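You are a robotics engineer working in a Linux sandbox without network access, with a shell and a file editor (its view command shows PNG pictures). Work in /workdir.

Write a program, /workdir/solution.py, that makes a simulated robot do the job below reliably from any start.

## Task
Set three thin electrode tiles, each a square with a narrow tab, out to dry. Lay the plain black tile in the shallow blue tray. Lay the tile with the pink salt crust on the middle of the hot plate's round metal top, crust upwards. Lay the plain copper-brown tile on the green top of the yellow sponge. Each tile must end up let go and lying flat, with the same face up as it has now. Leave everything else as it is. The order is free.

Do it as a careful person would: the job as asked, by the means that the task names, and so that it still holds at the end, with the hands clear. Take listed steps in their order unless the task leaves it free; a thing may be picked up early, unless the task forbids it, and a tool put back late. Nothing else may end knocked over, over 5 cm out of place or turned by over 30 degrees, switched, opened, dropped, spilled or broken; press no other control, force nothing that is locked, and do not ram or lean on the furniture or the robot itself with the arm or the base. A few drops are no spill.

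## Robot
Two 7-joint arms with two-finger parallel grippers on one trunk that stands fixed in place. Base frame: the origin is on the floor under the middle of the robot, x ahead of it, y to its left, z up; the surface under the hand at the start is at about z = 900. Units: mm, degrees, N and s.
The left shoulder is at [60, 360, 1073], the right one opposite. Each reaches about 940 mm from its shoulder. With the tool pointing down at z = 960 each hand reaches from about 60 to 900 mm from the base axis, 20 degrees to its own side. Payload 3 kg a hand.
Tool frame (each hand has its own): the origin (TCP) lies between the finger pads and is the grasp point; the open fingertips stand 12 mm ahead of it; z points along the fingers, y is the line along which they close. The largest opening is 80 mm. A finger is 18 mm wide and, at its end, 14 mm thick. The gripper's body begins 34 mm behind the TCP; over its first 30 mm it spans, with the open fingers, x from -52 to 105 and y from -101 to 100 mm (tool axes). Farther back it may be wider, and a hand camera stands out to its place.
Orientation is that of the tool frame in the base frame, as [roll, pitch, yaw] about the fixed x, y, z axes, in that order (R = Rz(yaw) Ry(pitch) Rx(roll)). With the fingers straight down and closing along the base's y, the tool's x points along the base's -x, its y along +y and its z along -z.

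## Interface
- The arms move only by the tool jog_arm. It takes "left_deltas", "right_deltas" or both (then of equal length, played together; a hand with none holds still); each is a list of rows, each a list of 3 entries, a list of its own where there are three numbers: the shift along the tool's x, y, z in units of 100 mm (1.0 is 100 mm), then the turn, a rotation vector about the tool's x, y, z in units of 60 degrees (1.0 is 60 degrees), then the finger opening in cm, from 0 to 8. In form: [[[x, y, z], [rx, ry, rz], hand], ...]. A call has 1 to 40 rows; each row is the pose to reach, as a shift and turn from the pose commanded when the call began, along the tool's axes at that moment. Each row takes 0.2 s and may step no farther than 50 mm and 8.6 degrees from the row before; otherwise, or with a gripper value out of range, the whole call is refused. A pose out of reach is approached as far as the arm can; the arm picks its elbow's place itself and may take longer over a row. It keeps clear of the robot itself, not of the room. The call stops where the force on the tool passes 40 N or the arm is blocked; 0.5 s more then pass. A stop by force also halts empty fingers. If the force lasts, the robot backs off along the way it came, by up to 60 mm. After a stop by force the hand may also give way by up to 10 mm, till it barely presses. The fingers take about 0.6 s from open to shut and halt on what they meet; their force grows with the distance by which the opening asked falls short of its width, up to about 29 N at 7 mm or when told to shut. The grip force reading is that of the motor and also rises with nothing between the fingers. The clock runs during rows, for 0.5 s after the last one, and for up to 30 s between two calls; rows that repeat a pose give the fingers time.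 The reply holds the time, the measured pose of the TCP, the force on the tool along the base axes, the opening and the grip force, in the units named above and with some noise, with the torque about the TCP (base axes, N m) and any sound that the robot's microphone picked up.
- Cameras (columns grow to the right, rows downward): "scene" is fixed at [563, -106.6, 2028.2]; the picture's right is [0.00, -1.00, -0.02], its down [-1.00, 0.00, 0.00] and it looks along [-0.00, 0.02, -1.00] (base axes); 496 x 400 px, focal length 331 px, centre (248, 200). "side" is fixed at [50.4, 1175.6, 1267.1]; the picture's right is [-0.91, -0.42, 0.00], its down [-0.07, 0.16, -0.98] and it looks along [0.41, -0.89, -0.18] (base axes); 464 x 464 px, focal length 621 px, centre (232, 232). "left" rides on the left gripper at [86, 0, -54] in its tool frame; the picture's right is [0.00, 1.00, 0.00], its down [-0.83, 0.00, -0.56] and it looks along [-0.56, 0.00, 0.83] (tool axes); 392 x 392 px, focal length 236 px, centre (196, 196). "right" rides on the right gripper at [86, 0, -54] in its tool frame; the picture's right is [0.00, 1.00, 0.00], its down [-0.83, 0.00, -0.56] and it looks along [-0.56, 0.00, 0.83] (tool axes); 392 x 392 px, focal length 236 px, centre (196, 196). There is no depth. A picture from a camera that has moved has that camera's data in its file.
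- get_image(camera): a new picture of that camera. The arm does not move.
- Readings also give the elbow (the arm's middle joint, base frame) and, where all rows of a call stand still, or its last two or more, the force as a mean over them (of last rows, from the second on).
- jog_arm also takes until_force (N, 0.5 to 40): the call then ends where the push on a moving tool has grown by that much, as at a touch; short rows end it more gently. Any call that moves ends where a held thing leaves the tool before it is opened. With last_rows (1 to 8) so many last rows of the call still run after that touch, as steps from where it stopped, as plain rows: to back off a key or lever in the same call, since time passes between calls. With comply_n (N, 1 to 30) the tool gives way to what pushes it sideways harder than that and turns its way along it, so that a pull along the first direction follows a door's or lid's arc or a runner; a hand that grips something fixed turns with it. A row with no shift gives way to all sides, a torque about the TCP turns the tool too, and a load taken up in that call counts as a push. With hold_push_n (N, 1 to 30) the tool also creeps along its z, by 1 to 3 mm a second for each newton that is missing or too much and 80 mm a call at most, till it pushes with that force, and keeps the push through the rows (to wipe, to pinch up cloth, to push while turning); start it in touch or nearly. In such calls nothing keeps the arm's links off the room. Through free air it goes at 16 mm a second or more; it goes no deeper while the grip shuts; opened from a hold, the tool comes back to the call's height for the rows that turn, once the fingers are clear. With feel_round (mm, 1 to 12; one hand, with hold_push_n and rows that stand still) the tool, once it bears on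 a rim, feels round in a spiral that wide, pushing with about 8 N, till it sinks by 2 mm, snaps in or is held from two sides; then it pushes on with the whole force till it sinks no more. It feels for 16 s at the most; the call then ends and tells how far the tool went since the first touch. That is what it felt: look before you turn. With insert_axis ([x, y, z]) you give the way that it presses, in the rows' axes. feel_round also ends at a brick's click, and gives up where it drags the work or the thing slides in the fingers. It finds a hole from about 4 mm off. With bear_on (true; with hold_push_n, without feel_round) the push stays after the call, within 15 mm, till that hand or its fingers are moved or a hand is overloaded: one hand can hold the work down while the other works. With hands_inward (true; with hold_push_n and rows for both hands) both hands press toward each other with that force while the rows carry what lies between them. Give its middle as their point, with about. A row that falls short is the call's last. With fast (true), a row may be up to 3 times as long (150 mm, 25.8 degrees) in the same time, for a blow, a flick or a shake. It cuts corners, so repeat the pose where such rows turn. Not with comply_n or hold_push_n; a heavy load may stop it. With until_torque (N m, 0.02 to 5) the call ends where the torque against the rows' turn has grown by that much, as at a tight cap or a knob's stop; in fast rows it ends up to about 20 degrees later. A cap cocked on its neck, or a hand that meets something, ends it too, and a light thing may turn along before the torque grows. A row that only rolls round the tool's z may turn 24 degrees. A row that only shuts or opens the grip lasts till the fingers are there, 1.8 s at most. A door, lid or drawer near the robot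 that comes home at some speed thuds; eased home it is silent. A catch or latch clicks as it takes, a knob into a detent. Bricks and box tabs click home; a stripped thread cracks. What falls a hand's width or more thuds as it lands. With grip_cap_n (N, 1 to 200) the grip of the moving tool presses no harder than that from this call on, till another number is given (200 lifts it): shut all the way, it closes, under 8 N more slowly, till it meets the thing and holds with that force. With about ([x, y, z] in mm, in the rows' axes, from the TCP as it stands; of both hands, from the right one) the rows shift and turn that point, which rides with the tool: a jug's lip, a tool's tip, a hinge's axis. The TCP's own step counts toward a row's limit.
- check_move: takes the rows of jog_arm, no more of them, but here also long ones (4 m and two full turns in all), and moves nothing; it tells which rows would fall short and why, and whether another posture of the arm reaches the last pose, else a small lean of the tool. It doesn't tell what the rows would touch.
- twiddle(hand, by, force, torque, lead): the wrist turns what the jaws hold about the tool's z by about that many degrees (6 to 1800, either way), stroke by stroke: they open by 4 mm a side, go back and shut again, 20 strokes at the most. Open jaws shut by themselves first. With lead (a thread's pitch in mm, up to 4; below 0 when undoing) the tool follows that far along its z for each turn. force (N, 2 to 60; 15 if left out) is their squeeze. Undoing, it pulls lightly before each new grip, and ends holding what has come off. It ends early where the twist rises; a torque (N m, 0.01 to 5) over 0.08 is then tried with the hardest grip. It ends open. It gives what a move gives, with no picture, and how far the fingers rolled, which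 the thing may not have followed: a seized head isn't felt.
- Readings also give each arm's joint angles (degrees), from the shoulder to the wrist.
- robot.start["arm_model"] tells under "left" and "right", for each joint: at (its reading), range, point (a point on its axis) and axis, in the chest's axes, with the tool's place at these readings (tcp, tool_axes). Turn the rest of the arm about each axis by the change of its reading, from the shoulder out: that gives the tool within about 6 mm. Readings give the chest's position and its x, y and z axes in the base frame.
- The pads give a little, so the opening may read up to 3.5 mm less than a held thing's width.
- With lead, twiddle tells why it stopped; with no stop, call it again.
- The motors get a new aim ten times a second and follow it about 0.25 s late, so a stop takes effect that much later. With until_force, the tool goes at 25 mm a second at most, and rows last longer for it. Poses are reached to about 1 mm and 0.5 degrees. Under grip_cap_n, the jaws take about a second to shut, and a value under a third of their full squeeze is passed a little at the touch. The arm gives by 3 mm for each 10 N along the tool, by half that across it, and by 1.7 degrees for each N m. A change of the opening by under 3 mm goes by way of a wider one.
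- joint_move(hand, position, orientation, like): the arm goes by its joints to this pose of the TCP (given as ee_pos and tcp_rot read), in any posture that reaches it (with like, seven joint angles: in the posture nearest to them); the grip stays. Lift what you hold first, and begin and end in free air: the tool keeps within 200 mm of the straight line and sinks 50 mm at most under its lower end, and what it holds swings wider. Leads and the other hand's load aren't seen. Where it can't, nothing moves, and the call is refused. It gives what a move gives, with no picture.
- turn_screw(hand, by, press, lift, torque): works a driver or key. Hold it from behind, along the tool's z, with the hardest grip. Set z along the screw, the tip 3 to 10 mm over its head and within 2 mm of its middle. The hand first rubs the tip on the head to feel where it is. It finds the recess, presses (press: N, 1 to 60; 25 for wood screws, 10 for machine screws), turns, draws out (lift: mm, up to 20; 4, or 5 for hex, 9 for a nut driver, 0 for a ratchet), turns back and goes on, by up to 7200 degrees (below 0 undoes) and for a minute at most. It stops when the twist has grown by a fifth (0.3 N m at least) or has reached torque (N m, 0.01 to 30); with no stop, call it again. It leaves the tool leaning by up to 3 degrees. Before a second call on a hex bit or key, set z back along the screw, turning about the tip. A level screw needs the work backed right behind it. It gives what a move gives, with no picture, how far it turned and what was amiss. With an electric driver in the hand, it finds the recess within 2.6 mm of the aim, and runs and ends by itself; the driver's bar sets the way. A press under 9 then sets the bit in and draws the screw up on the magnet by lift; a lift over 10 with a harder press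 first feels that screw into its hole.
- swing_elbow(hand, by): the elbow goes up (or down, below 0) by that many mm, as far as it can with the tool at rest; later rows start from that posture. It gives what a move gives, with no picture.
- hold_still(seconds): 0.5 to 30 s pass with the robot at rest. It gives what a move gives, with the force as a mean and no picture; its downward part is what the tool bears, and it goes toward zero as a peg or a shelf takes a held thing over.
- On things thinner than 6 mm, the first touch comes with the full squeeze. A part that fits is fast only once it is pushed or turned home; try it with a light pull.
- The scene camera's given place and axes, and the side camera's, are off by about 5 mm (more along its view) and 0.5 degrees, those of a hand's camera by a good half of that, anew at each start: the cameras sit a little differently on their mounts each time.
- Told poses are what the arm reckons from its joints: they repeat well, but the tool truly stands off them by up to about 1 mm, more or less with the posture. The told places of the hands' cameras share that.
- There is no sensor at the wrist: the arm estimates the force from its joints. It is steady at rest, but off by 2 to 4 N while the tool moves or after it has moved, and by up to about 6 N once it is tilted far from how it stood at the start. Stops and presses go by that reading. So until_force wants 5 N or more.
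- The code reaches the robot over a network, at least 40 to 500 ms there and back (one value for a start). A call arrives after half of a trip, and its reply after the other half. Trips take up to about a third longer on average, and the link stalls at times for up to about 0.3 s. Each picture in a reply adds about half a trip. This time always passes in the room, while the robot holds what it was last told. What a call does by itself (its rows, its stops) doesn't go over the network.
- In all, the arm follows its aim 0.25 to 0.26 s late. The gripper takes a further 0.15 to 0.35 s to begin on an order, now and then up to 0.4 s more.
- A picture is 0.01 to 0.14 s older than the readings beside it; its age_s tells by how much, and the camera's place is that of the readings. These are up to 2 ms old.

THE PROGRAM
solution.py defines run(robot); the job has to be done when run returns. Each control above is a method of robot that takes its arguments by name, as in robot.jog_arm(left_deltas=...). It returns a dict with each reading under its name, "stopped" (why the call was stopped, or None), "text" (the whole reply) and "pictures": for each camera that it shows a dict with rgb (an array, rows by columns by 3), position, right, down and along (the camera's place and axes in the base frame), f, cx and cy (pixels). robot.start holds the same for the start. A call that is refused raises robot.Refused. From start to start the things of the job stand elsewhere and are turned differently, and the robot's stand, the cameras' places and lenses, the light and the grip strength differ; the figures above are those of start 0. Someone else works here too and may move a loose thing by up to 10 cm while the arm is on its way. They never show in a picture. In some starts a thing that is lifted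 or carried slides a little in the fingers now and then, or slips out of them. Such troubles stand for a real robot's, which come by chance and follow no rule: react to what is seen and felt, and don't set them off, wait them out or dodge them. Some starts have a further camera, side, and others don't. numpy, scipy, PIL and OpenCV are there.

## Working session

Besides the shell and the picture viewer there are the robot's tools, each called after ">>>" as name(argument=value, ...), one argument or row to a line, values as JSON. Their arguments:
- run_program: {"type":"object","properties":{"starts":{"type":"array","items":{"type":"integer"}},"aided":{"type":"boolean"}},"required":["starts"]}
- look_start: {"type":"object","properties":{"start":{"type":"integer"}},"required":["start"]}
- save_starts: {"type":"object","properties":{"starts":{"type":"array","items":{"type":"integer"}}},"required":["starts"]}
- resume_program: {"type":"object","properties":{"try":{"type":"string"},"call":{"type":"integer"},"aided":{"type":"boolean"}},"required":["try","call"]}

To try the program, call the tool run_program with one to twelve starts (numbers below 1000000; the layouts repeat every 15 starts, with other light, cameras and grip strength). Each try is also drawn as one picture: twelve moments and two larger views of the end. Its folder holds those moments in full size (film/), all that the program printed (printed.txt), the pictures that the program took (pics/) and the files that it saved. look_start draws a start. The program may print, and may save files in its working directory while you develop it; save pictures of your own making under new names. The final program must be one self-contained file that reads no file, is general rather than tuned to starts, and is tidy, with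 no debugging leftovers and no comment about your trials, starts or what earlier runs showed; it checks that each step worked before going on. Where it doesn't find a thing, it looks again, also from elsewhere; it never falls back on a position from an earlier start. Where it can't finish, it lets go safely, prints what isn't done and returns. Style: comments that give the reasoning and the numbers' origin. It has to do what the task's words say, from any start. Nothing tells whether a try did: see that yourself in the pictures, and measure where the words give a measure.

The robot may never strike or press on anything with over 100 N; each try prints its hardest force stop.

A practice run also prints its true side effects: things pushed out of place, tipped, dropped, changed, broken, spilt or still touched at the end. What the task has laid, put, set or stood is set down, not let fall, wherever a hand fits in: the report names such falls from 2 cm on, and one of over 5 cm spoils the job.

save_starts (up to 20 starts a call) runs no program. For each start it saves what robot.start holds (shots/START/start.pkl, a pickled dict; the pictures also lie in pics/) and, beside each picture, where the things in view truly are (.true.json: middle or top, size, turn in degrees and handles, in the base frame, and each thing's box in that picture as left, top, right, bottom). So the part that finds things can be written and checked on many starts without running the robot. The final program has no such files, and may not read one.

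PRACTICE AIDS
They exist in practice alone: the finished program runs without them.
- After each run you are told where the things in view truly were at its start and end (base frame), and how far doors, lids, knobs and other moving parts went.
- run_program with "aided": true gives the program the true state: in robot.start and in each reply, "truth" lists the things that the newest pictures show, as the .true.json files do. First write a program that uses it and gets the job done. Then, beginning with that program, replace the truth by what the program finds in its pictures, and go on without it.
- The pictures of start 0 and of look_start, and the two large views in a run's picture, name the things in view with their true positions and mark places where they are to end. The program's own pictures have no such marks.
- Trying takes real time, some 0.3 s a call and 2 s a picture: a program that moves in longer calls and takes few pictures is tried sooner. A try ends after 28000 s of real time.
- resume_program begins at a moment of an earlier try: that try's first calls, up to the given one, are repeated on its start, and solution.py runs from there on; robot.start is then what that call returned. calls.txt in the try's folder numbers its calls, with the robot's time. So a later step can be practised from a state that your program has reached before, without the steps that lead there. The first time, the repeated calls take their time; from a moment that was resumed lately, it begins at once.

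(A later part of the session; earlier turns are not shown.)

>>> run_program(
  starts=[30,22,24,18],
  aided=true,
)

```text
start 30: the program ran to its end; ended at 252 s after 151 calls; force stops 0; side effects: none; picture: runs/015_start30/film.png
truly, at the start (base frame, mm): graphite electrode middle [812.0, -112.0, 901.0], turned -32.0 degrees; parts tray middle [446.0, 138.0, 911.0], turned 12.0 degrees; salt-crusted titanium electrode middle [677.0, 87.0, 900.0], turned -98.0 degrees; hot plate top [730.0, 400.0, 980.0], turned -90.0 degrees; copper electrode middle [381.0, -12.0, 900.0], turned -13.0 degrees; sponge middle [579.0, -477.0, 916.0]; heat knob middle [626.0, 360.0, 932.0], turned to 0.0 degrees (shut 0.0, open 270.0); red screw cap middle [650.0, -250.0, 971.0], turned -90.0 degrees; yellow screw cap middle [655.0, -175.0, 971.0], turned -90.0 degrees; white screw cap middle [640.0, -308.0, 971.0], turned -90.0 degrees; bench scale tare button middle [661.0, 176.0, 919.0], slid to -0.0 (shut 0.0, open 2.0); meter probe middle [735.0, -324.0, 985.0], turned -90.0 degrees; red buffer jar middle [650.0, -250.0, 937.0], turned -90.0 degrees; hot plate middle [723.0, 400.0, 940.0], turned -90.0 degrees; bench scale middle [735.0, 225.0, 909.0], turned -90.0 degrees; yellow buffer jar middle [655.0, -175.0, 937.0], turned -90.0 degrees
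truly, at the end (base frame, mm): graphite electrode middle [446.0, 142.0, 905.0], turned -79.0 degrees; parts tray middle [445.0, 143.0, 911.0], turned 11.0 degrees; salt-crusted titanium electrode middle [677.0, 87.0, 900.0], turned -98.0 degrees; hot plate top [730.0, 400.0, 980.0], turned -90.0 degrees; copper electrode middle [381.0, -12.0, 900.0], turned -13.0 degrees; sponge middle [579.0, -477.0, 916.0]; green test lead middle [586.0, -767.0, 1095.0]; bath time knob middle [616.0, 575.0, 926.0], turned to 0.0 degrees (shut 0.0, open 270.0); green banana plug middle [677.0, -602.0, 1025.0], turned -90.0 degrees; counter zero key middle [650.0, -642.0, 983.0], slid to -0.0 (shut 0.0, open 2.0); supply power switch middle [647.0, -538.0, 935.0], turned to -12.0 degrees (shut -12.0, open 12.0); stirring rod middle [622.0, 480.0, 903.0], turned -90.0 degrees; output key middle [650.0, -574.0, 936.0], slid to -0.0 (shut 0.0, open 2.0); current knob middle [641.0, -630.0, 936.0], turned to 0.0 degrees (shut 0.0, open 270.0); yellow banana plug middle [695.0, -640.0, 1025.0], turned -90.0 degrees; heat knob middle [626.0, 360.0, 932.0], turned to 0.0 degrees (shut 0.0, open 270.0)
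truly, parts that move: heat knob turns from 0 (shut) to 270 (open) degrees: 0 at the start, 0 to 0 on the way, 0 at the end; bench scale tare button slides from 0 (shut) to 2 (open) mm: -0 at the start, -0 to -0 on the way, -0 at the end; current knob turns from 0 (shut) to 270 (open) degrees: 0 at the start, 0 to 0 on the way, 0 at the end; calibration key slides from 0 (shut) to 2 (open) mm: -0 at the start, -0 to -0 on the way, -0 at the end; meter power key slides from 0 (shut) to 2 (open) mm: -0 at the start, -0 to -0 on the way, -0 at the end; bath time knob turns from 0 (shut) to 270 (open) degrees: 0 at the start, 0 to 0 on the way, 0 at the end; bath start key slides from 0 (shut) to 2 (open) mm: -0 at the start, -0 to -0 on the way, -0 at the end; supply power switch turns from -12 (shut) to 12 (open) degrees: -12 at the start, -12 to -12 on the way, -12 at the end

start 22: the program ran to its end; ended at 246 s after 144 calls; force stops 0; side effects: none; picture: runs/015_start22/film.png
truly, at the start (base frame, mm): graphite electrode middle [697.0, -127.0, 901.0], turned 152.0 degrees; parts tray middle [366.0, 57.0, 911.0], turned 47.0 degrees; salt-crusted titanium electrode middle [627.0, 137.0, 900.0], turned -98.0 degrees; hot plate top [680.0, 450.0, 980.0], turned -90.0 degrees; copper electrode middle [502.0, 6.0, 900.0], turned -108.0 degrees; sponge middle [400.0, -427.0, 916.0]; red screw cap middle [600.0, -200.0, 971.0], turned -90.0 degrees; yellow screw cap middle [605.0, -125.0, 971.0], turned -90.0 degrees; white screw cap middle [590.0, -258.0, 971.0], turned -90.0 degrees; red buffer jar middle [600.0, -200.0, 937.0], turned -90.0 degrees; yellow buffer jar middle [605.0, -125.0, 937.0], turned -90.0 degrees; meter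 probe middle [685.0, -274.0, 985.0], turned -90.0 degrees; heat knob middle [576.0, 410.0, 932.0], turned to 0.0 degrees (shut 0.0, open 270.0); sample jar middle [590.0, -258.0, 937.0], turned -90.0 degrees; bench scale tare button middle [611.0, 226.0, 919.0], slid to -0.0 (shut 0.0, open 2.0); thumb nut middle [595.0, -30.0, 933.0], turned -90.0 degrees
truly, at the end (base frame, mm): graphite electrode middle [365.0, 60.0, 905.0], turned 138.0 degrees; parts tray middle [363.0, 60.0, 911.0], turned 48.0 degrees; salt-crusted titanium electrode middle [627.0, 137.0, 900.0], turned -98.0 degrees; hot plate top [680.0, 450.0, 980.0], turned -90.0 degrees; copper electrode middle [502.0, 6.0, 900.0], turned -108.0 degrees; sponge middle [400.0, -427.0, 916.0]; green test lead middle [536.0, -717.0, 1095.0]; green banana plug middle [627.0, -552.0, 1025.0], turned -90.0 degrees; counter zero key middle [600.0, -592.0, 983.0], slid to -0.0 (shut 0.0, open 2.0); current knob middle [591.0, -580.0, 936.0], turned to 0.0 degrees (shut 0.0, open 270.0); bath time knob middle [566.0, 625.0, 926.0], turned to 0.0 degrees (shut 0.0, open 270.0); yellow banana plug middle [645.0, -590.0, 1025.0], turned -90.0 degrees; supply power switch middle [597.0, -488.0, 935.0], turned to -12.0 degrees (shut -12.0, open 12.0); output key middle [600.0, -524.0, 936.0], slid to -0.0 (shut 0.0, open 2.0); stirring rod middle [572.0, 530.0, 903.0], turned -90.0 degrees; heat knob middle [576.0, 410.0, 932.0], turned to 0.0 degrees (shut 0.0, open 270.0)
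truly, parts that move: heat knob turns from 0 (shut) to 270 (open) degrees: 0 at the start, 0 to 0 on the way, 0 at the end; bench scale tare button slides from 0 (shut) to 2 (open) mm: -0 at the start, -0 to -0 on the way, -0 at the end; current knob turns from 0 (shut) to 270 (open) degrees: 0 at the start, 0 to 0 on the way, 0 at the end; calibration key slides from 0 (shut) to 2 (open) mm: -0 at the start, -0 to -0 on the way, -0 at the end; bath time knob turns from 0 (shut) to 270 (open) degrees: 0 at the start, 0 to 0 on the way, 0 at the end; bath start key slides from 0 (shut) to 2 (open) mm: -0 at the start, -0 to -0 on the way, -0 at the end; meter power key slides from 0 (shut) to 2 (open) mm: -0 at the start, -0 to -0 on the way, -0 at the end; supply power switch turns from -12 (shut) to 12 (open) degrees: -12 at the start, -12 to -12 on the way, -12 at the end

start 24: the program ran to its end; ended at 490 s after 260 calls; force stops 0; side effects: none; picture: runs/015_start24/film.png
truly, at the start (base frame, mm): graphite electrode middle [695.0, -11.0, 901.0], turned -10.0 degrees; parts tray middle [446.0, 93.0, 911.0], turned -74.0 degrees; salt-crusted titanium electrode middle [577.0, 137.0, 900.0], turned -98.0 degrees; hot plate top [630.0, 450.0, 980.0], turned -90.0 degrees; copper electrode middle [352.0, -150.0, 900.0], turned 107.0 degrees; sponge middle [455.0, -452.0, 916.0]; red screw cap middle [550.0, -200.0, 971.0], turned -90.0 degrees; yellow screw cap middle [555.0, -125.0, 971.0], turned -90.0 degrees; white screw cap middle [540.0, -258.0, 971.0], turned -90.0 degrees; meter probe middle [635.0, -274.0, 985.0], turned -90.0 degrees; bench scale tare button middle [561.0, 226.0, 919.0], slid to -0.0 (shut 0.0,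 open 2.0); red buffer jar middle [550.0, -200.0, 937.0], turned -90.0 degrees; bench scale middle [635.0, 275.0, 909.0], turned -90.0 degrees; yellow buffer jar middle [555.0, -125.0, 937.0], turned -90.0 degrees; sample jar middle [540.0, -258.0, 937.0], turned -90.0 degrees; blue bottle cap middle [810.0, 150.0, 1040.0], turned -175.0 degrees
truly, at the end (base frame, mm): graphite electrode middle [436.0, 103.0, 905.0], turned -170.0 degrees; parts tray middle [435.0, 103.0, 911.0], turned -80.0 degrees; salt-crusted titanium electrode middle [577.0, 137.0, 900.0], turned -98.0 degrees; hot plate top [630.0, 450.0, 980.0], turned -90.0 degrees; copper electrode middle [352.0, -150.0, 900.0], turned 107.0 degrees; sponge middle [455.0, -452.0, 916.0]; thumb nut middle [542.0, 53.0, 933.0], turned -92.0 degrees; thumb nut middle [539.0, -27.0, 933.0], turned -92.0 degrees; tube fitting middle [582.0, 61.0, 912.0], turned -92.0 degrees; stained titanium electrode middle [562.0, 12.0, 922.0], turned -92.0 degrees; cell window frame middle [580.0, 12.0, 924.0], turned -93.0 degrees; spare cell block middle [580.0, 11.0, 919.0], turned -92.0 degrees; thumb nut middle [622.0, 50.0, 933.0], turned -92.0 degrees; bench scale tare button middle [561.0, 226.0, 919.0], slid to -0.0 (shut 0.0, open 2.0); thumb nut middle [619.0, -30.0, 933.0], turned -92.0 degrees; yellow screw cap middle [555.0, -125.0, 971.0], turned -90.0 degrees
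truly, parts that move: bench scale tare button slides from 0 (shut) to 2 (open) mm: -0 at the start, -0 to -0 on the way, -0 at the end; heat knob turns from 0 (shut) to 270 (open) degrees: 0 at the start, 0 to 0 on the way, 0 at the end; current knob turns from 0 (shut) to 270 (open) degrees: 0 at the start, 0 to 0 on the way, 0 at the end; bath time knob turns from 0 (shut) to 270 (open) degrees: 0 at the start, 0 to 0 on the way, 0 at the end; calibration key slides from 0 (shut) to 2 (open) mm: -0 at the start, -0 to -0 on the way, -0 at the end; meter power key slides from 0 (shut) to 2 (open) mm: -0 at the start, -0 to -0 on the way, -0 at the end; bath start key slides from 0 (shut) to 2 (open) mm: -0 at the start, -0 to -0 on the way, -0 at the end; supply power switch turns from -12 (shut) to 12 (open) degrees: -12 at the start, -12 to -12 on the way, -12 at the end
'time_s', _S['t']); _S['n'] += n == 'get_image'
           ~~~~~~~~~~~~^^
Refused: row 7 steps farther than a row can; nothing moved

start 18: the program ran to its end; ended at 141 s after 88 calls; force stops 0; side effects: none; picture: runs/015_start18/film.png
truly, at the start (base frame, mm): graphite electrode middle [799.0, -18.0, 901.0], turned -173.0 degrees; parts tray middle [433.0, 187.0, 911.0], turned 11.0 degrees; salt-crusted titanium electrode middle [677.0, 137.0, 900.0], turned -98.0 degrees; hot plate top [730.0, 450.0, 980.0], turned -90.0 degrees; copper electrode middle [563.0, -85.0, 900.0], turned -39.0 degrees; sponge middle [479.0, -435.0, 916.0]; red screw cap middle [650.0, -200.0, 971.0], turned -90.0 degrees; white screw cap middle [640.0, -258.0, 971.0], turned -90.0 degrees; yellow screw cap middle [655.0, -125.0, 971.0], turned -90.0 degrees; meter probe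 middle [735.0, -274.0, 985.0], turned -90.0 degrees; red buffer jar middle [650.0, -200.0, 937.0], turned -90.0 degrees; sample jar middle [640.0, -258.0, 937.0], turned -90.0 degrees; yellow buffer jar middle [655.0, -125.0, 937.0], turned -90.0 degrees; bench scale tare button middle [661.0, 226.0, 919.0], slid to -0.0 (shut 0.0, open 2.0); heat knob middle [626.0, 410.0, 932.0], turned to 0.0 degrees (shut 0.0, open 270.0); bench scale middle [735.0, 275.0, 909.0], turned -90.0 degrees
truly, at the end (base frame, mm): graphite electrode middle [857.0, 42.0, 901.0], turned -154.0 degrees; parts tray middle [433.0, 187.0, 911.0], turned 11.0 degrees; salt-crusted titanium electrode middle [677.0, 137.0, 900.0], turned -98.0 degrees; hot plate top [730.0, 450.0, 980.0], turned -90.0 degrees; copper electrode middle [563.0, -85.0, 900.0], turned -39.0 degrees; sponge middle [479.0, -435.0, 916.0]; green test lead middle [586.0, -717.0, 1095.0]; tube clamp lever middle [424.0, -835.0, 1010.0], turned to -0.0 degrees (shut 0.0, open 70.0); counter zero key middle [650.0, -592.0, 983.0], slid to -0.0 (shut 0.0, open 2.0); green banana plug middle [677.0, -552.0, 1025.0], turned -90.0 degrees; bath time knob middle [616.0, 625.0, 926.0], turned to 0.0 degrees (shut 0.0, open 270.0); current knob middle [641.0, -580.0, 936.0], turned to 0.0 degrees (shut 0.0, open 270.0); stirring rod middle [622.0, 530.0, 903.0], turned -90.0 degrees; heat knob middle [626.0, 410.0, 932.0], turned to 0.0 degrees (shut 0.0, open 270.0); supply power switch middle [647.0, -488.0, 935.0], turned to -12.0 degrees (shut -12.0, open 12.0); output key middle [650.0, -524.0, 936.0], slid to -0.0 (shut 0.0, open 2.0)
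truly, parts that move: bench scale tare button slides from 0 (shut) to 2 (open) mm: -0 at the start, -0 to -0 on the way, -0 at the end; heat knob turns from 0 (shut) to 270 (open) degrees: 0 at the start, 0 to 0 on the way, 0 at the end; tube clamp lever turns from 0 (shut) to 70 (open) degrees: -0 at the start, -0 to -0 on the way, -0 at the end; current knob turns from 0 (shut) to 270 (open) degrees: 0 at the start, 0 to 0 on the way, 0 at the end; supply power switch turns from -12 (shut) to 12 (open) degrees: -12 at the start, -12 to -12 on the way, -12 at the end; bath time knob turns from 0 (shut) to 270 (open) degrees: 0 at the start, 0 to 0 on the way, 0 at the end; calibration key slides from 0 (shut) to 2 (open) mm: -0 at the start, -0 to -0 on the way, -0 at the end; bath start key slides from 0 (shut) to 2 (open) mm: -0 at the start, -0 to -0 on the way, -0 at the end
Not done: the black tile; there is no room for the hand round it.
```

```bash
cd /workdir; cat build.sh; wc -l src/*; ls runs | tail -8; cat src/p0_head.py src/p1_body.py
```

```text
#!/bin/bash
cd /workdir/src; cat p*.py t_debug.py $1 > ../solution.py; python -m py_compile ../solution.py
   48 src/p0_head.py
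  137 src/p1_body.py
  101 src/p2_view.py
  142 src/p3_find.py
  186 src/p4_map.py
  174 src/p5_plan.py
  356 src/p6_job.py
   11 src/t_black.py
   79 src/t_debug.py
   30 src/t_phys.py
   13 src/t_reach.py
   20 src/t_survey.py
 1297 total
013_start2
014_start17
014_start20
014_start23
015_start18
015_start22
015_start24
015_start30
"""Lay three thin electrode tiles out to dry."""
from contextlib import suppress
from dataclasses import dataclass
from itertools import combinations, product

import cv2
import numpy as np
from scipy import ndimage
from scipy.optimize import least_squares
from scipy.spatial import cKDTree
from scipy.spatial.transform import Rotation

BENCH = 900.0
HANDS = ("left", "right")


def unit(v):
    return v / np.linalg.norm(v, axis=-1, keepdims=True)


def wrap(angle, period=360):
    return (angle + period / 2) % period - period / 2


def axes_of(pose):
    """Rotation matrices of poses [x, y, z, roll, pitch, yaw]."""
    angles = np.asarray(pose, float)[..., 3:]
    matrices = Rotation.from_euler("xyz", angles.reshape(-1, 3), degrees=True).as_matrix()
    return matrices.reshape(angles.shape + (3,))


def placed(points, pose):
    """Points given in the frame of each pose, in the base frame."""
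    pose = np.asarray(pose, float)
    return points[..., :3] @ np.swapaxes(axes_of(pose), -1, -2) + pose[..., None, :3]


def raised(pose, height):
    return pose + np.array([0, 0, height, 0, 0, 0])


def in_steps(path, shift, turn):
    """The poses along a path, at most so many mm and degrees apart; the first is left out."""
    poses = []
    for a, b in zip(path, path[1:]):
        steps = max(1, np.linalg.norm((b - a)[:3]) / shift, np.linalg.norm((b - a)[3:]) / turn)
        poses.extend(np.linspace(a, b, int(np.ceil(steps)) + 1)[1:])
    return np.array(poses)


def ball_row(a, b, radius, count):
    return [(*p, radius) for p in np.linspace(a, b, count)]


HAND_BALLS = np.array(
    [ball for z, r in ((-52, 19), (-75, 22), (-97, 24))
     for ball in ball_row((0, r - 104, z), (0, 104 - r, z), r, 11)]
    + ball_row((92, -4, -65), (92, 4, -65), 19, 2) + ball_row((35, 0, -92), (70, 0, -75), 9, 3)
    + [(-40, y, z, 13) for y in (-7, 7) for z in (-54, -74)]
    + ball_row((0, 0, -127), (0, 0, -157), 44, 2) + ball_row((0, -64, -132), (0, 64, -132), 28, 2))


def hand_balls(opening):
    return np.r_[HAND_BALLS, [(0, side * (opening / 2 + y), z, r) for side in (-1, 1)
                              for y, z, r in ((7, 3, 9), (9, -12, 10), (16, -27, 12))]]


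class Chain:
    def __init__(self, start, hand):
        model = start["arm_model"][hand]
        chest, origin = np.array(start["chest axes"], float).T, np.array(start["chest position"])
        self.rest = np.array(model["at"])
        self.limits = np.array(model["range"], float) + [3, -3]
        self.limits[3, 0], self.limits[1, 0] = 34, -65
        self.points = np.array(model["point"]) @ chest.T + origin
        self.axes = unit(np.array(model["axis"]) @ chest.T)
        self.tcp = chest @ model["tcp"] + origin
        self.tool = Rotation.from_matrix(chest @ np.array(model["tool_axes"]).T).as_matrix()
        self.home = np.r_[self.tcp, 180 + wrap(Rotation.from_matrix(self.tool).as_euler("xyz", degrees=True) - [180, 0, 180]) - [0, 180, 0]]
        wrist, flange, down = self.points[5], self.points[6], self.tool[:, 2]
        ahead = self.axes[4] * np.sign(self.axes[4] @ (wrist - self.points[3]))
        side = self.axes[5] * -np.sign(self.axes[5, 1] * self.points[0, 1])
        forearm = (ball_row(wrist + 40 * side, wrist + 80 * side, 48, 2)
                   + ball_row(wrist - 200 * ahead + 15 * side, wrist - 330 * ahead, 57, 3)
                   + ball_row(wrist - 45 * ahead + 92 * side, wrist - 160 * ahead + 65 * side, 40, 4))
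        knuckle = (ball_row(wrist, flange - 107 * down, 48, 3)
                   + ball_row(flange - 149 * down, flange - 87 * down, 46, 2))
        self.balls = {4: np.array(forearm), 5: np.array(knuckle)}

    def frames(self, joints):
        turn, shift, frames = np.eye(3), np.zeros(3), []
        for angle, axis, point in zip(np.radians(joints - self.rest).T, self.axes, self.points):
            step = Rotation.from_rotvec(angle[:, None] * axis).as_matrix()
            shift = shift + (turn @ (point - step @ point)[..., None])[..., 0]
            turn = turn @ step
            frames.append((turn, shift))
        return frames

    def solve(self, poses, joints, rounds=3):
        wanted = axes_of(poses)
        for _ in range(rounds):
            frames = self.frames(joints)
            turn, shift = frames[-1]
            tcp = turn @ self.tcp + shift
            twist = Rotation.from_matrix(wanted @ np.swapaxes(turn @ self.tool, 1, 2)).as_rotvec()
            error = np.c_[(poses[:, :3] - tcp) / 300, twist]
            jacobian = np.stack([np.c_[np.cross(r @ a, tcp - r @ p - t) / 300, r @ a]
                                 for (r, t), a, p in zip(frames, self.axes, self.points)], 1)
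            square = np.swapaxes(jacobian, 1, 2) @ jacobian + 0.002 * np.eye(6)
            step = (jacobian @ np.linalg.solve(square, error[..., None]))[..., 0]
            step /= np.maximum(1, np.abs(step).max(1, keepdims=True) / 0.4)
            joints = np.clip(joints + np.degrees(step), *self.limits.T)
        return joints, 300 * np.linalg.norm(error, axis=1)

    def reach(self, poses):
        joints = np.tile(self.rest, (len(poses), 1))
        for share in np.linspace(0, 1, 9)[1:]:
            joints, _ = self.solve(self.home + share * (poses - self.home), joints, 1)
        return self.solve(poses, joints, 5)

    def link_balls(self, joints):
        frames = self.frames(joints)
        centres = [balls[:, :3] @ np.swapaxes(frames[i][0], 1, 2) + frames[i][1][:, None]
                   for i, balls in self.balls.items()]
        return np.concatenate(centres, 1), np.concatenate([b[:, 3] for b in self.balls.values()])


class Arm:
    def __init__(self, robot, hand):
        self.robot, self.hand, self.chain = robot, hand, Chain(robot.start, hand)
        self.side = 1 if hand == "left" else -1
        self.mount = np.zeros(6)
        self.opening = 80.0
        self.pose = np.array([0, 0, 0, 180, 0, 180.0])
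        self.read(robot.start)

    def read(self, reply):
        angles = self.pose[3:] + wrap(np.array(reply[self.hand + "_tcp_rot"]) - self.pose[3:])
        self.pose = np.r_[reply[self.hand + "_ee_pos"], angles]
        self.joints = np.array(reply[self.hand + "_joint angles"], float)
        self.gap = reply[self.hand + "_finger_gap"]
        self.stop = reply.get("stopped")

    def unwound(self, poses):
        middle = 180 - 70 * self.side
        return np.concatenate([poses[..., :5], middle + wrap(poses[..., 5:] - middle)], -1)

    def rows(self, poses):
        axes = axes_of(self.pose)
        shifts = (poses[:, :3] - self.pose[:3]) @ axes / 100
        turns = Rotation.from_matrix(axes.T @ axes_of(poses)).as_rotvec(degrees=True)
        for i in range(1, len(turns)):
            if np.linalg.norm(turns[i] - turns[i - 1]) > 180:
                turns[i] -= 360 * unit(turns[i])
        return {self.hand + "_deltas": [[s.tolist(), (t / 60).tolist(), self.opening / 10]
                                        for s, t in zip(shifts, turns)]}

    def reaches(self, path):
        rows = self.rows(path[::-int(np.ceil(len(path) / 40))][::-1])
        return "fall short" not in self.robot.check_move(**rows)["text"]

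    def straighten(self):
        usual = self.chain.reach(self.pose[None])[0][0]
        if np.abs(usual - self.joints).max() > 15:
            with suppress(self.robot.Refused):
                self.read(self.robot.joint_move(hand=self.hand, position=self.pose[:3].tolist(),
                                                orientation=wrap(self.pose[3:]).tolist(), like=usual.tolist()))

    def move(self, *path, step=45, opening=None, wait=0, **options):
        self.opening = self.opening if opening is None else float(opening)
        path = [self.pose, *path] + [path[-1]] * wait
        poses = in_steps(path, step, 8)
        for part in np.array_split(poses, int(np.ceil(len(poses) / 36))):
            part = np.r_[in_steps([self.pose, part[0]], 49, 8.4), part[1:]]
            before = self.pose
            reply = self.robot.jog_arm(**self.rows(part), **options)
            at = np.array(reply[self.hand + "_ee_pos"]), axes_of(np.r_[0, 0, 0, reply[self.hand + "_tcp_rot"]])
            tried = np.r_[[before], part]
            apart = (np.linalg.norm(tried[:, :3] - at[0], axis=1)
                     + 100 * np.linalg.norm(axes_of(tried) - at[1], axis=(1, 2)))
            self.pose = tried[apart.argmin()]
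            self.read(reply)
            if self.stop or np.linalg.norm(self.pose[:3] - part[-1, :3]) > 12:
                return False
        return True
```

```bash
cd /workdir; cat src/p5_plan.py
```

```text
CHANCE = np.random.default_rng(0)
HOVER = 30
CAMERA = np.array([86, 0, -54.0])


def evolve(score, low, high, count=800):
    low, high = np.array(low, float), np.array(high, float)
    trials = CHANCE.uniform(low, high, (count, len(low)))
    values = score(trials)
    for fade in 0.88 ** np.arange(20):
        best = np.argsort(-values)[:int(2 + count / 40 * fade ** 1.3)]
        trials, values = trials[best], values[best]
        shape = (len(best), int(8 / fade ** 0.7), len(low))
        steps = CHANCE.normal(0, 0.16 * fade, shape) * (CHANCE.random(shape) < max(0.3, 1.5 / len(low)))
        children = np.clip(trials[:, None] + steps * (high - low), low, high)
        scores = score(children.reshape(-1, len(low))).reshape(shape[:2])
        better = scores.max(1) > values
        trials[better] = children[better, scores[better].argmax(1)]
        values = np.maximum(values, scores.max(1))
    return trials[values.argmax()], values.max()


def compose(pose, hold):
    """The hand's pose in the base frame from its pose (the hold) in the frame of a flat thing."""
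    pose, hold = np.broadcast_arrays(pose, hold)
    shift = (hold[..., 0] + 1j * hold[..., 1]) * np.exp(1j * np.radians(pose[..., 5]))
    return pose + np.concatenate([np.stack([shift.real, shift.imag], -1), hold[..., 2:]], -1)


def held_at(hand, hold):
    """The reverse: where the flat thing is, given the hand's pose and the hold."""
    turned = flat(0, 0, 0, hand[5] - hold[5])
    return turned + flat(*(hand - compose(turned, hold))[:3], 0)


def hold_of(pose, hand):
    return compose(flat(0, 0, 0, -pose[5]), hand - flat(*pose[:3], 0))


def touching(x, y, z, lean, pitch, yaw, opening):
    """Holds that put the lowest part of the fingertips at x, y, z."""
    hold = np.stack(np.broadcast_arrays(x, y, z, 180 + lean, pitch, yaw), -1).astype(float)
    axes = axes_of(hold)
    across = -np.tanh(40 * axes[..., 2, :2]) * [9, opening / 2 + 14]
    tip = np.insert(across, 2, 12, -1)
    hold[..., :3] -= (axes @ tip[..., None])[..., 0]
    return hold


def room_for(arm, room, poses, balls, skip=None):
    """Clearance of hand and forearm at each pose; out of reach counts as a collision."""
    joints, miss = arm.chain.reach(poses.reshape(-1, 6))
    centres, radii = arm.chain.link_balls(joints)
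    travel_left = np.abs(joints[..., None] - arm.chain.limits).min((1, 2))
    links = np.minimum((room.distance(centres) - radii).min(1), 4 * travel_left + 3 - 2 * miss)
    return np.minimum(room.clearance(poses, balls, skip), links.reshape(poses.shape[:-1]))


def room_over(arm, room, poses, balls, skip=None):
    """The same for poses that the hand comes down to, so with reach to spare above them."""
    return room_for(arm, room, np.stack([poses, raised(poses, HOVER + 15)]), balls, skip).min(0).clip(max=25)


def routes(arm, room, goal, balls, margin):
    """Paths to the goal, the best first: curves over the bench, lifted over what stands there."""
    def clearance(poses):
        return np.minimum(room.clearance(poses, balls), (placed(balls, poses)[..., 2] - balls[:, 3]).min(-1) - BENCH)

    start = arm.pose
    span = np.linalg.norm((goal - start) * [1, 1, 0, 2, 2, 2])
    share = np.linspace(0, 1, int(span / 22) + 3)
    bends = CHANCE.normal(0, span / 4, (24, 1, 6)) * [1, 1, 0, 0, 0, 0]
    bends[:3] = 0
    paths = start + np.outer(share, goal - start) + (4 * share * (1 - share))[:, None] * bends
    ends = clearance(np.array([start, goal]))
    ramp = np.minimum(ends[0] + 0.4 * span * share, ends[1] + 0.4 * span * (1 - share))
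    wanted = np.minimum(ramp, np.resize([margin, 0.6 * margin, 10], (len(paths), 1))) - 1
    lifts = np.zeros(wanted.shape)
    low = np.ones(wanted.shape, bool)
    while low.any():
        low[low] = clearance(paths[low] + lifts[low, None] * np.eye(6)[2]) < wanted[low]
        low &= lifts < 280
        lifts += 6 * low
    paths[:, 1:-1, 2] += ndimage.maximum_filter1d(lifts, 3)[:, 1:-1]
    middles = (paths[:, 1:] + paths[:, :-1]) / 2
    free = np.minimum(room_for(arm, room, paths[:, 1:], balls), room.clearance(middles, balls)).clip(max=margin)
    length = np.linalg.norm(np.diff(paths[..., :3], axis=1), axis=-1).sum(1)
    worth = free.min(1) + free.mean(1) - length / 40 - paths[..., 2].mean(1) * 4 / margin
    return [paths[i, 1:] for i in np.argsort(-worth) if free[i].min() > min(5, ends.min() - 3)]


def viewpoints(arm, room, target, count, distance, balls):
    """Free poses that show the target to the hand's camera, from places far apart."""
    poses = arm.unwound(CHANCE.uniform([0, 0, 0, 155, -45, 0], [0, 0, 0, 205, 25, 360], (2500, 6)))
    farther = 220 * CHANCE.random(len(poses)) ** 2
    sights = CAMERA + np.outer(distance + farther, [-0.45, 0, 0.89])
    poses[:, :3] = target[:3] - (axes_of(poses) @ sights[..., None])[..., 0]
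    free = (room_for(arm, room, poses, balls) > 30) & (poses[:, 2] > target[2] + 60)
    poses, farther = poses[free], farther[free]
    eyes = placed(CAMERA[None], poses)[:, 0]
    effort = np.linalg.norm((poses - arm.pose) * [1, 1, 1, 3, 3, 3], axis=1)
    apart, chosen = np.full(len(poses), 999.0), []
    for _ in range(min(count, len(poses))):
        chosen.append(np.argmax(apart - 0.15 * effort - 0.8 * farther))
        apart = np.minimum(apart, np.linalg.norm(eyes - eyes[chosen[-1]], axis=1))
    return poses[sorted(chosen, key=effort.__getitem__)]


@dataclass
class Grip:
    spots: list      # x, y on the tile and the hand's yaw
    width: float
    opening: float
    tilt: float = 0
    depth: float = 0

    def holds(self, tile, choice, tilt):
        x, y, yaw = np.array(self.spots)[(choice * len(self.spots)).astype(int) % len(self.spots)].T
        return touching(x, y, -tile.height - self.depth, 0, tilt * self.tilt, yaw, 0)

    def worth(self, arm, room, tile, poses, choice, tilt):
        hands = arm.unwound(compose(poses, self.holds(tile, choice, tilt)))
        return room_over(arm, room, hands, hand_balls(self.opening)) - np.abs(tilt) * self.tilt / 12

    def best(self, arm, room, tile):
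        choice, worth = evolve(lambda t: self.worth(arm, room, tile, room.poses[tile], *t.T), [0, -1], [1, 1], 300)
        return worth, self.holds(tile, *choice)


BY_TAB = Grip([(52, 0, 0)], 10, 24)
OVER_EDGE = Grip([(56, 0, 0)], 10, 28, depth=6)
BY_SIDES = Grip(list(product((-16, 0, 16), [0], (0, 180))) + list(product([0], (-19, 19), (90, 270))), 62, 80, 42)


@dataclass
class Slide:
    worth: float
    arm: Arm
    track: np.ndarray
    hold: np.ndarray
    opening: float


def plan_slide(arm, room, thing, low, high, worth, ignore=(), opening=30, lean=0):
    start, floor = room.poses[thing], room.floor(thing, *ignore)
    share = np.linspace(0, 1, 13)[:, None]
    balls, skip = hand_balls(opening), TRAY if TRAY in (thing, *ignore) else None

    def unpack(trials):
        goal = start + np.insert(trials[:, :3], [2, 2, 2], 0, 1)
        track = start + share * (goal - start)[:, None]
        track[..., :2] += 6.75 * share * (1 - share) * (np.c_[1 - share, share] @ trials[:, 3:7].reshape(-1, 2, 2))
        return track, touching(0, 0, -thing.hollow, 0, 0, trials[:, 7] - start[5], opening)

    def score(trials):
        track, hold = unpack(trials)
        rim = sample(floor, AREA.index(placed(thing.outline[::2] * [1, 1, 0, 0], track))[..., ::-1]).min(2)
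        rim += np.maximum(0, 10 - rim[:, :1]) * (1 - share.T) ** 4
        length = np.linalg.norm(np.diff(track[..., :2], axis=1), axis=-1).sum(1)
        hands = compose(track, hold[:, None])
        terms = np.c_[rim.min(1) + 4, 3 * (track[:, 1:, 0].min(1) - room.edge - 14),
                      worth(track[:, -1], *trials[:, 8:].T), room.clearance(hands, balls, skip).min(1),
                      room_over(arm, room, hands[:, ::12], balls, skip)].clip(max=25)
        effort = length / 100 + np.abs(trials[:, 2]) / 100
        return 0.9 * terms.min(1) + 0.1 * terms.mean(1) - effort + 3

    middle = 180 - 70 * arm.side
    limits = np.full(4, 80)
    best, value = evolve(score, [*low[:3], *-limits, middle - 160, *low[3:]],
                         [*high[:3], *limits, middle + 160, *high[3:]], 1500)
    track, hold = unpack(best[None])
    return Slide(value, arm, track[0], hold[0], opening)
```

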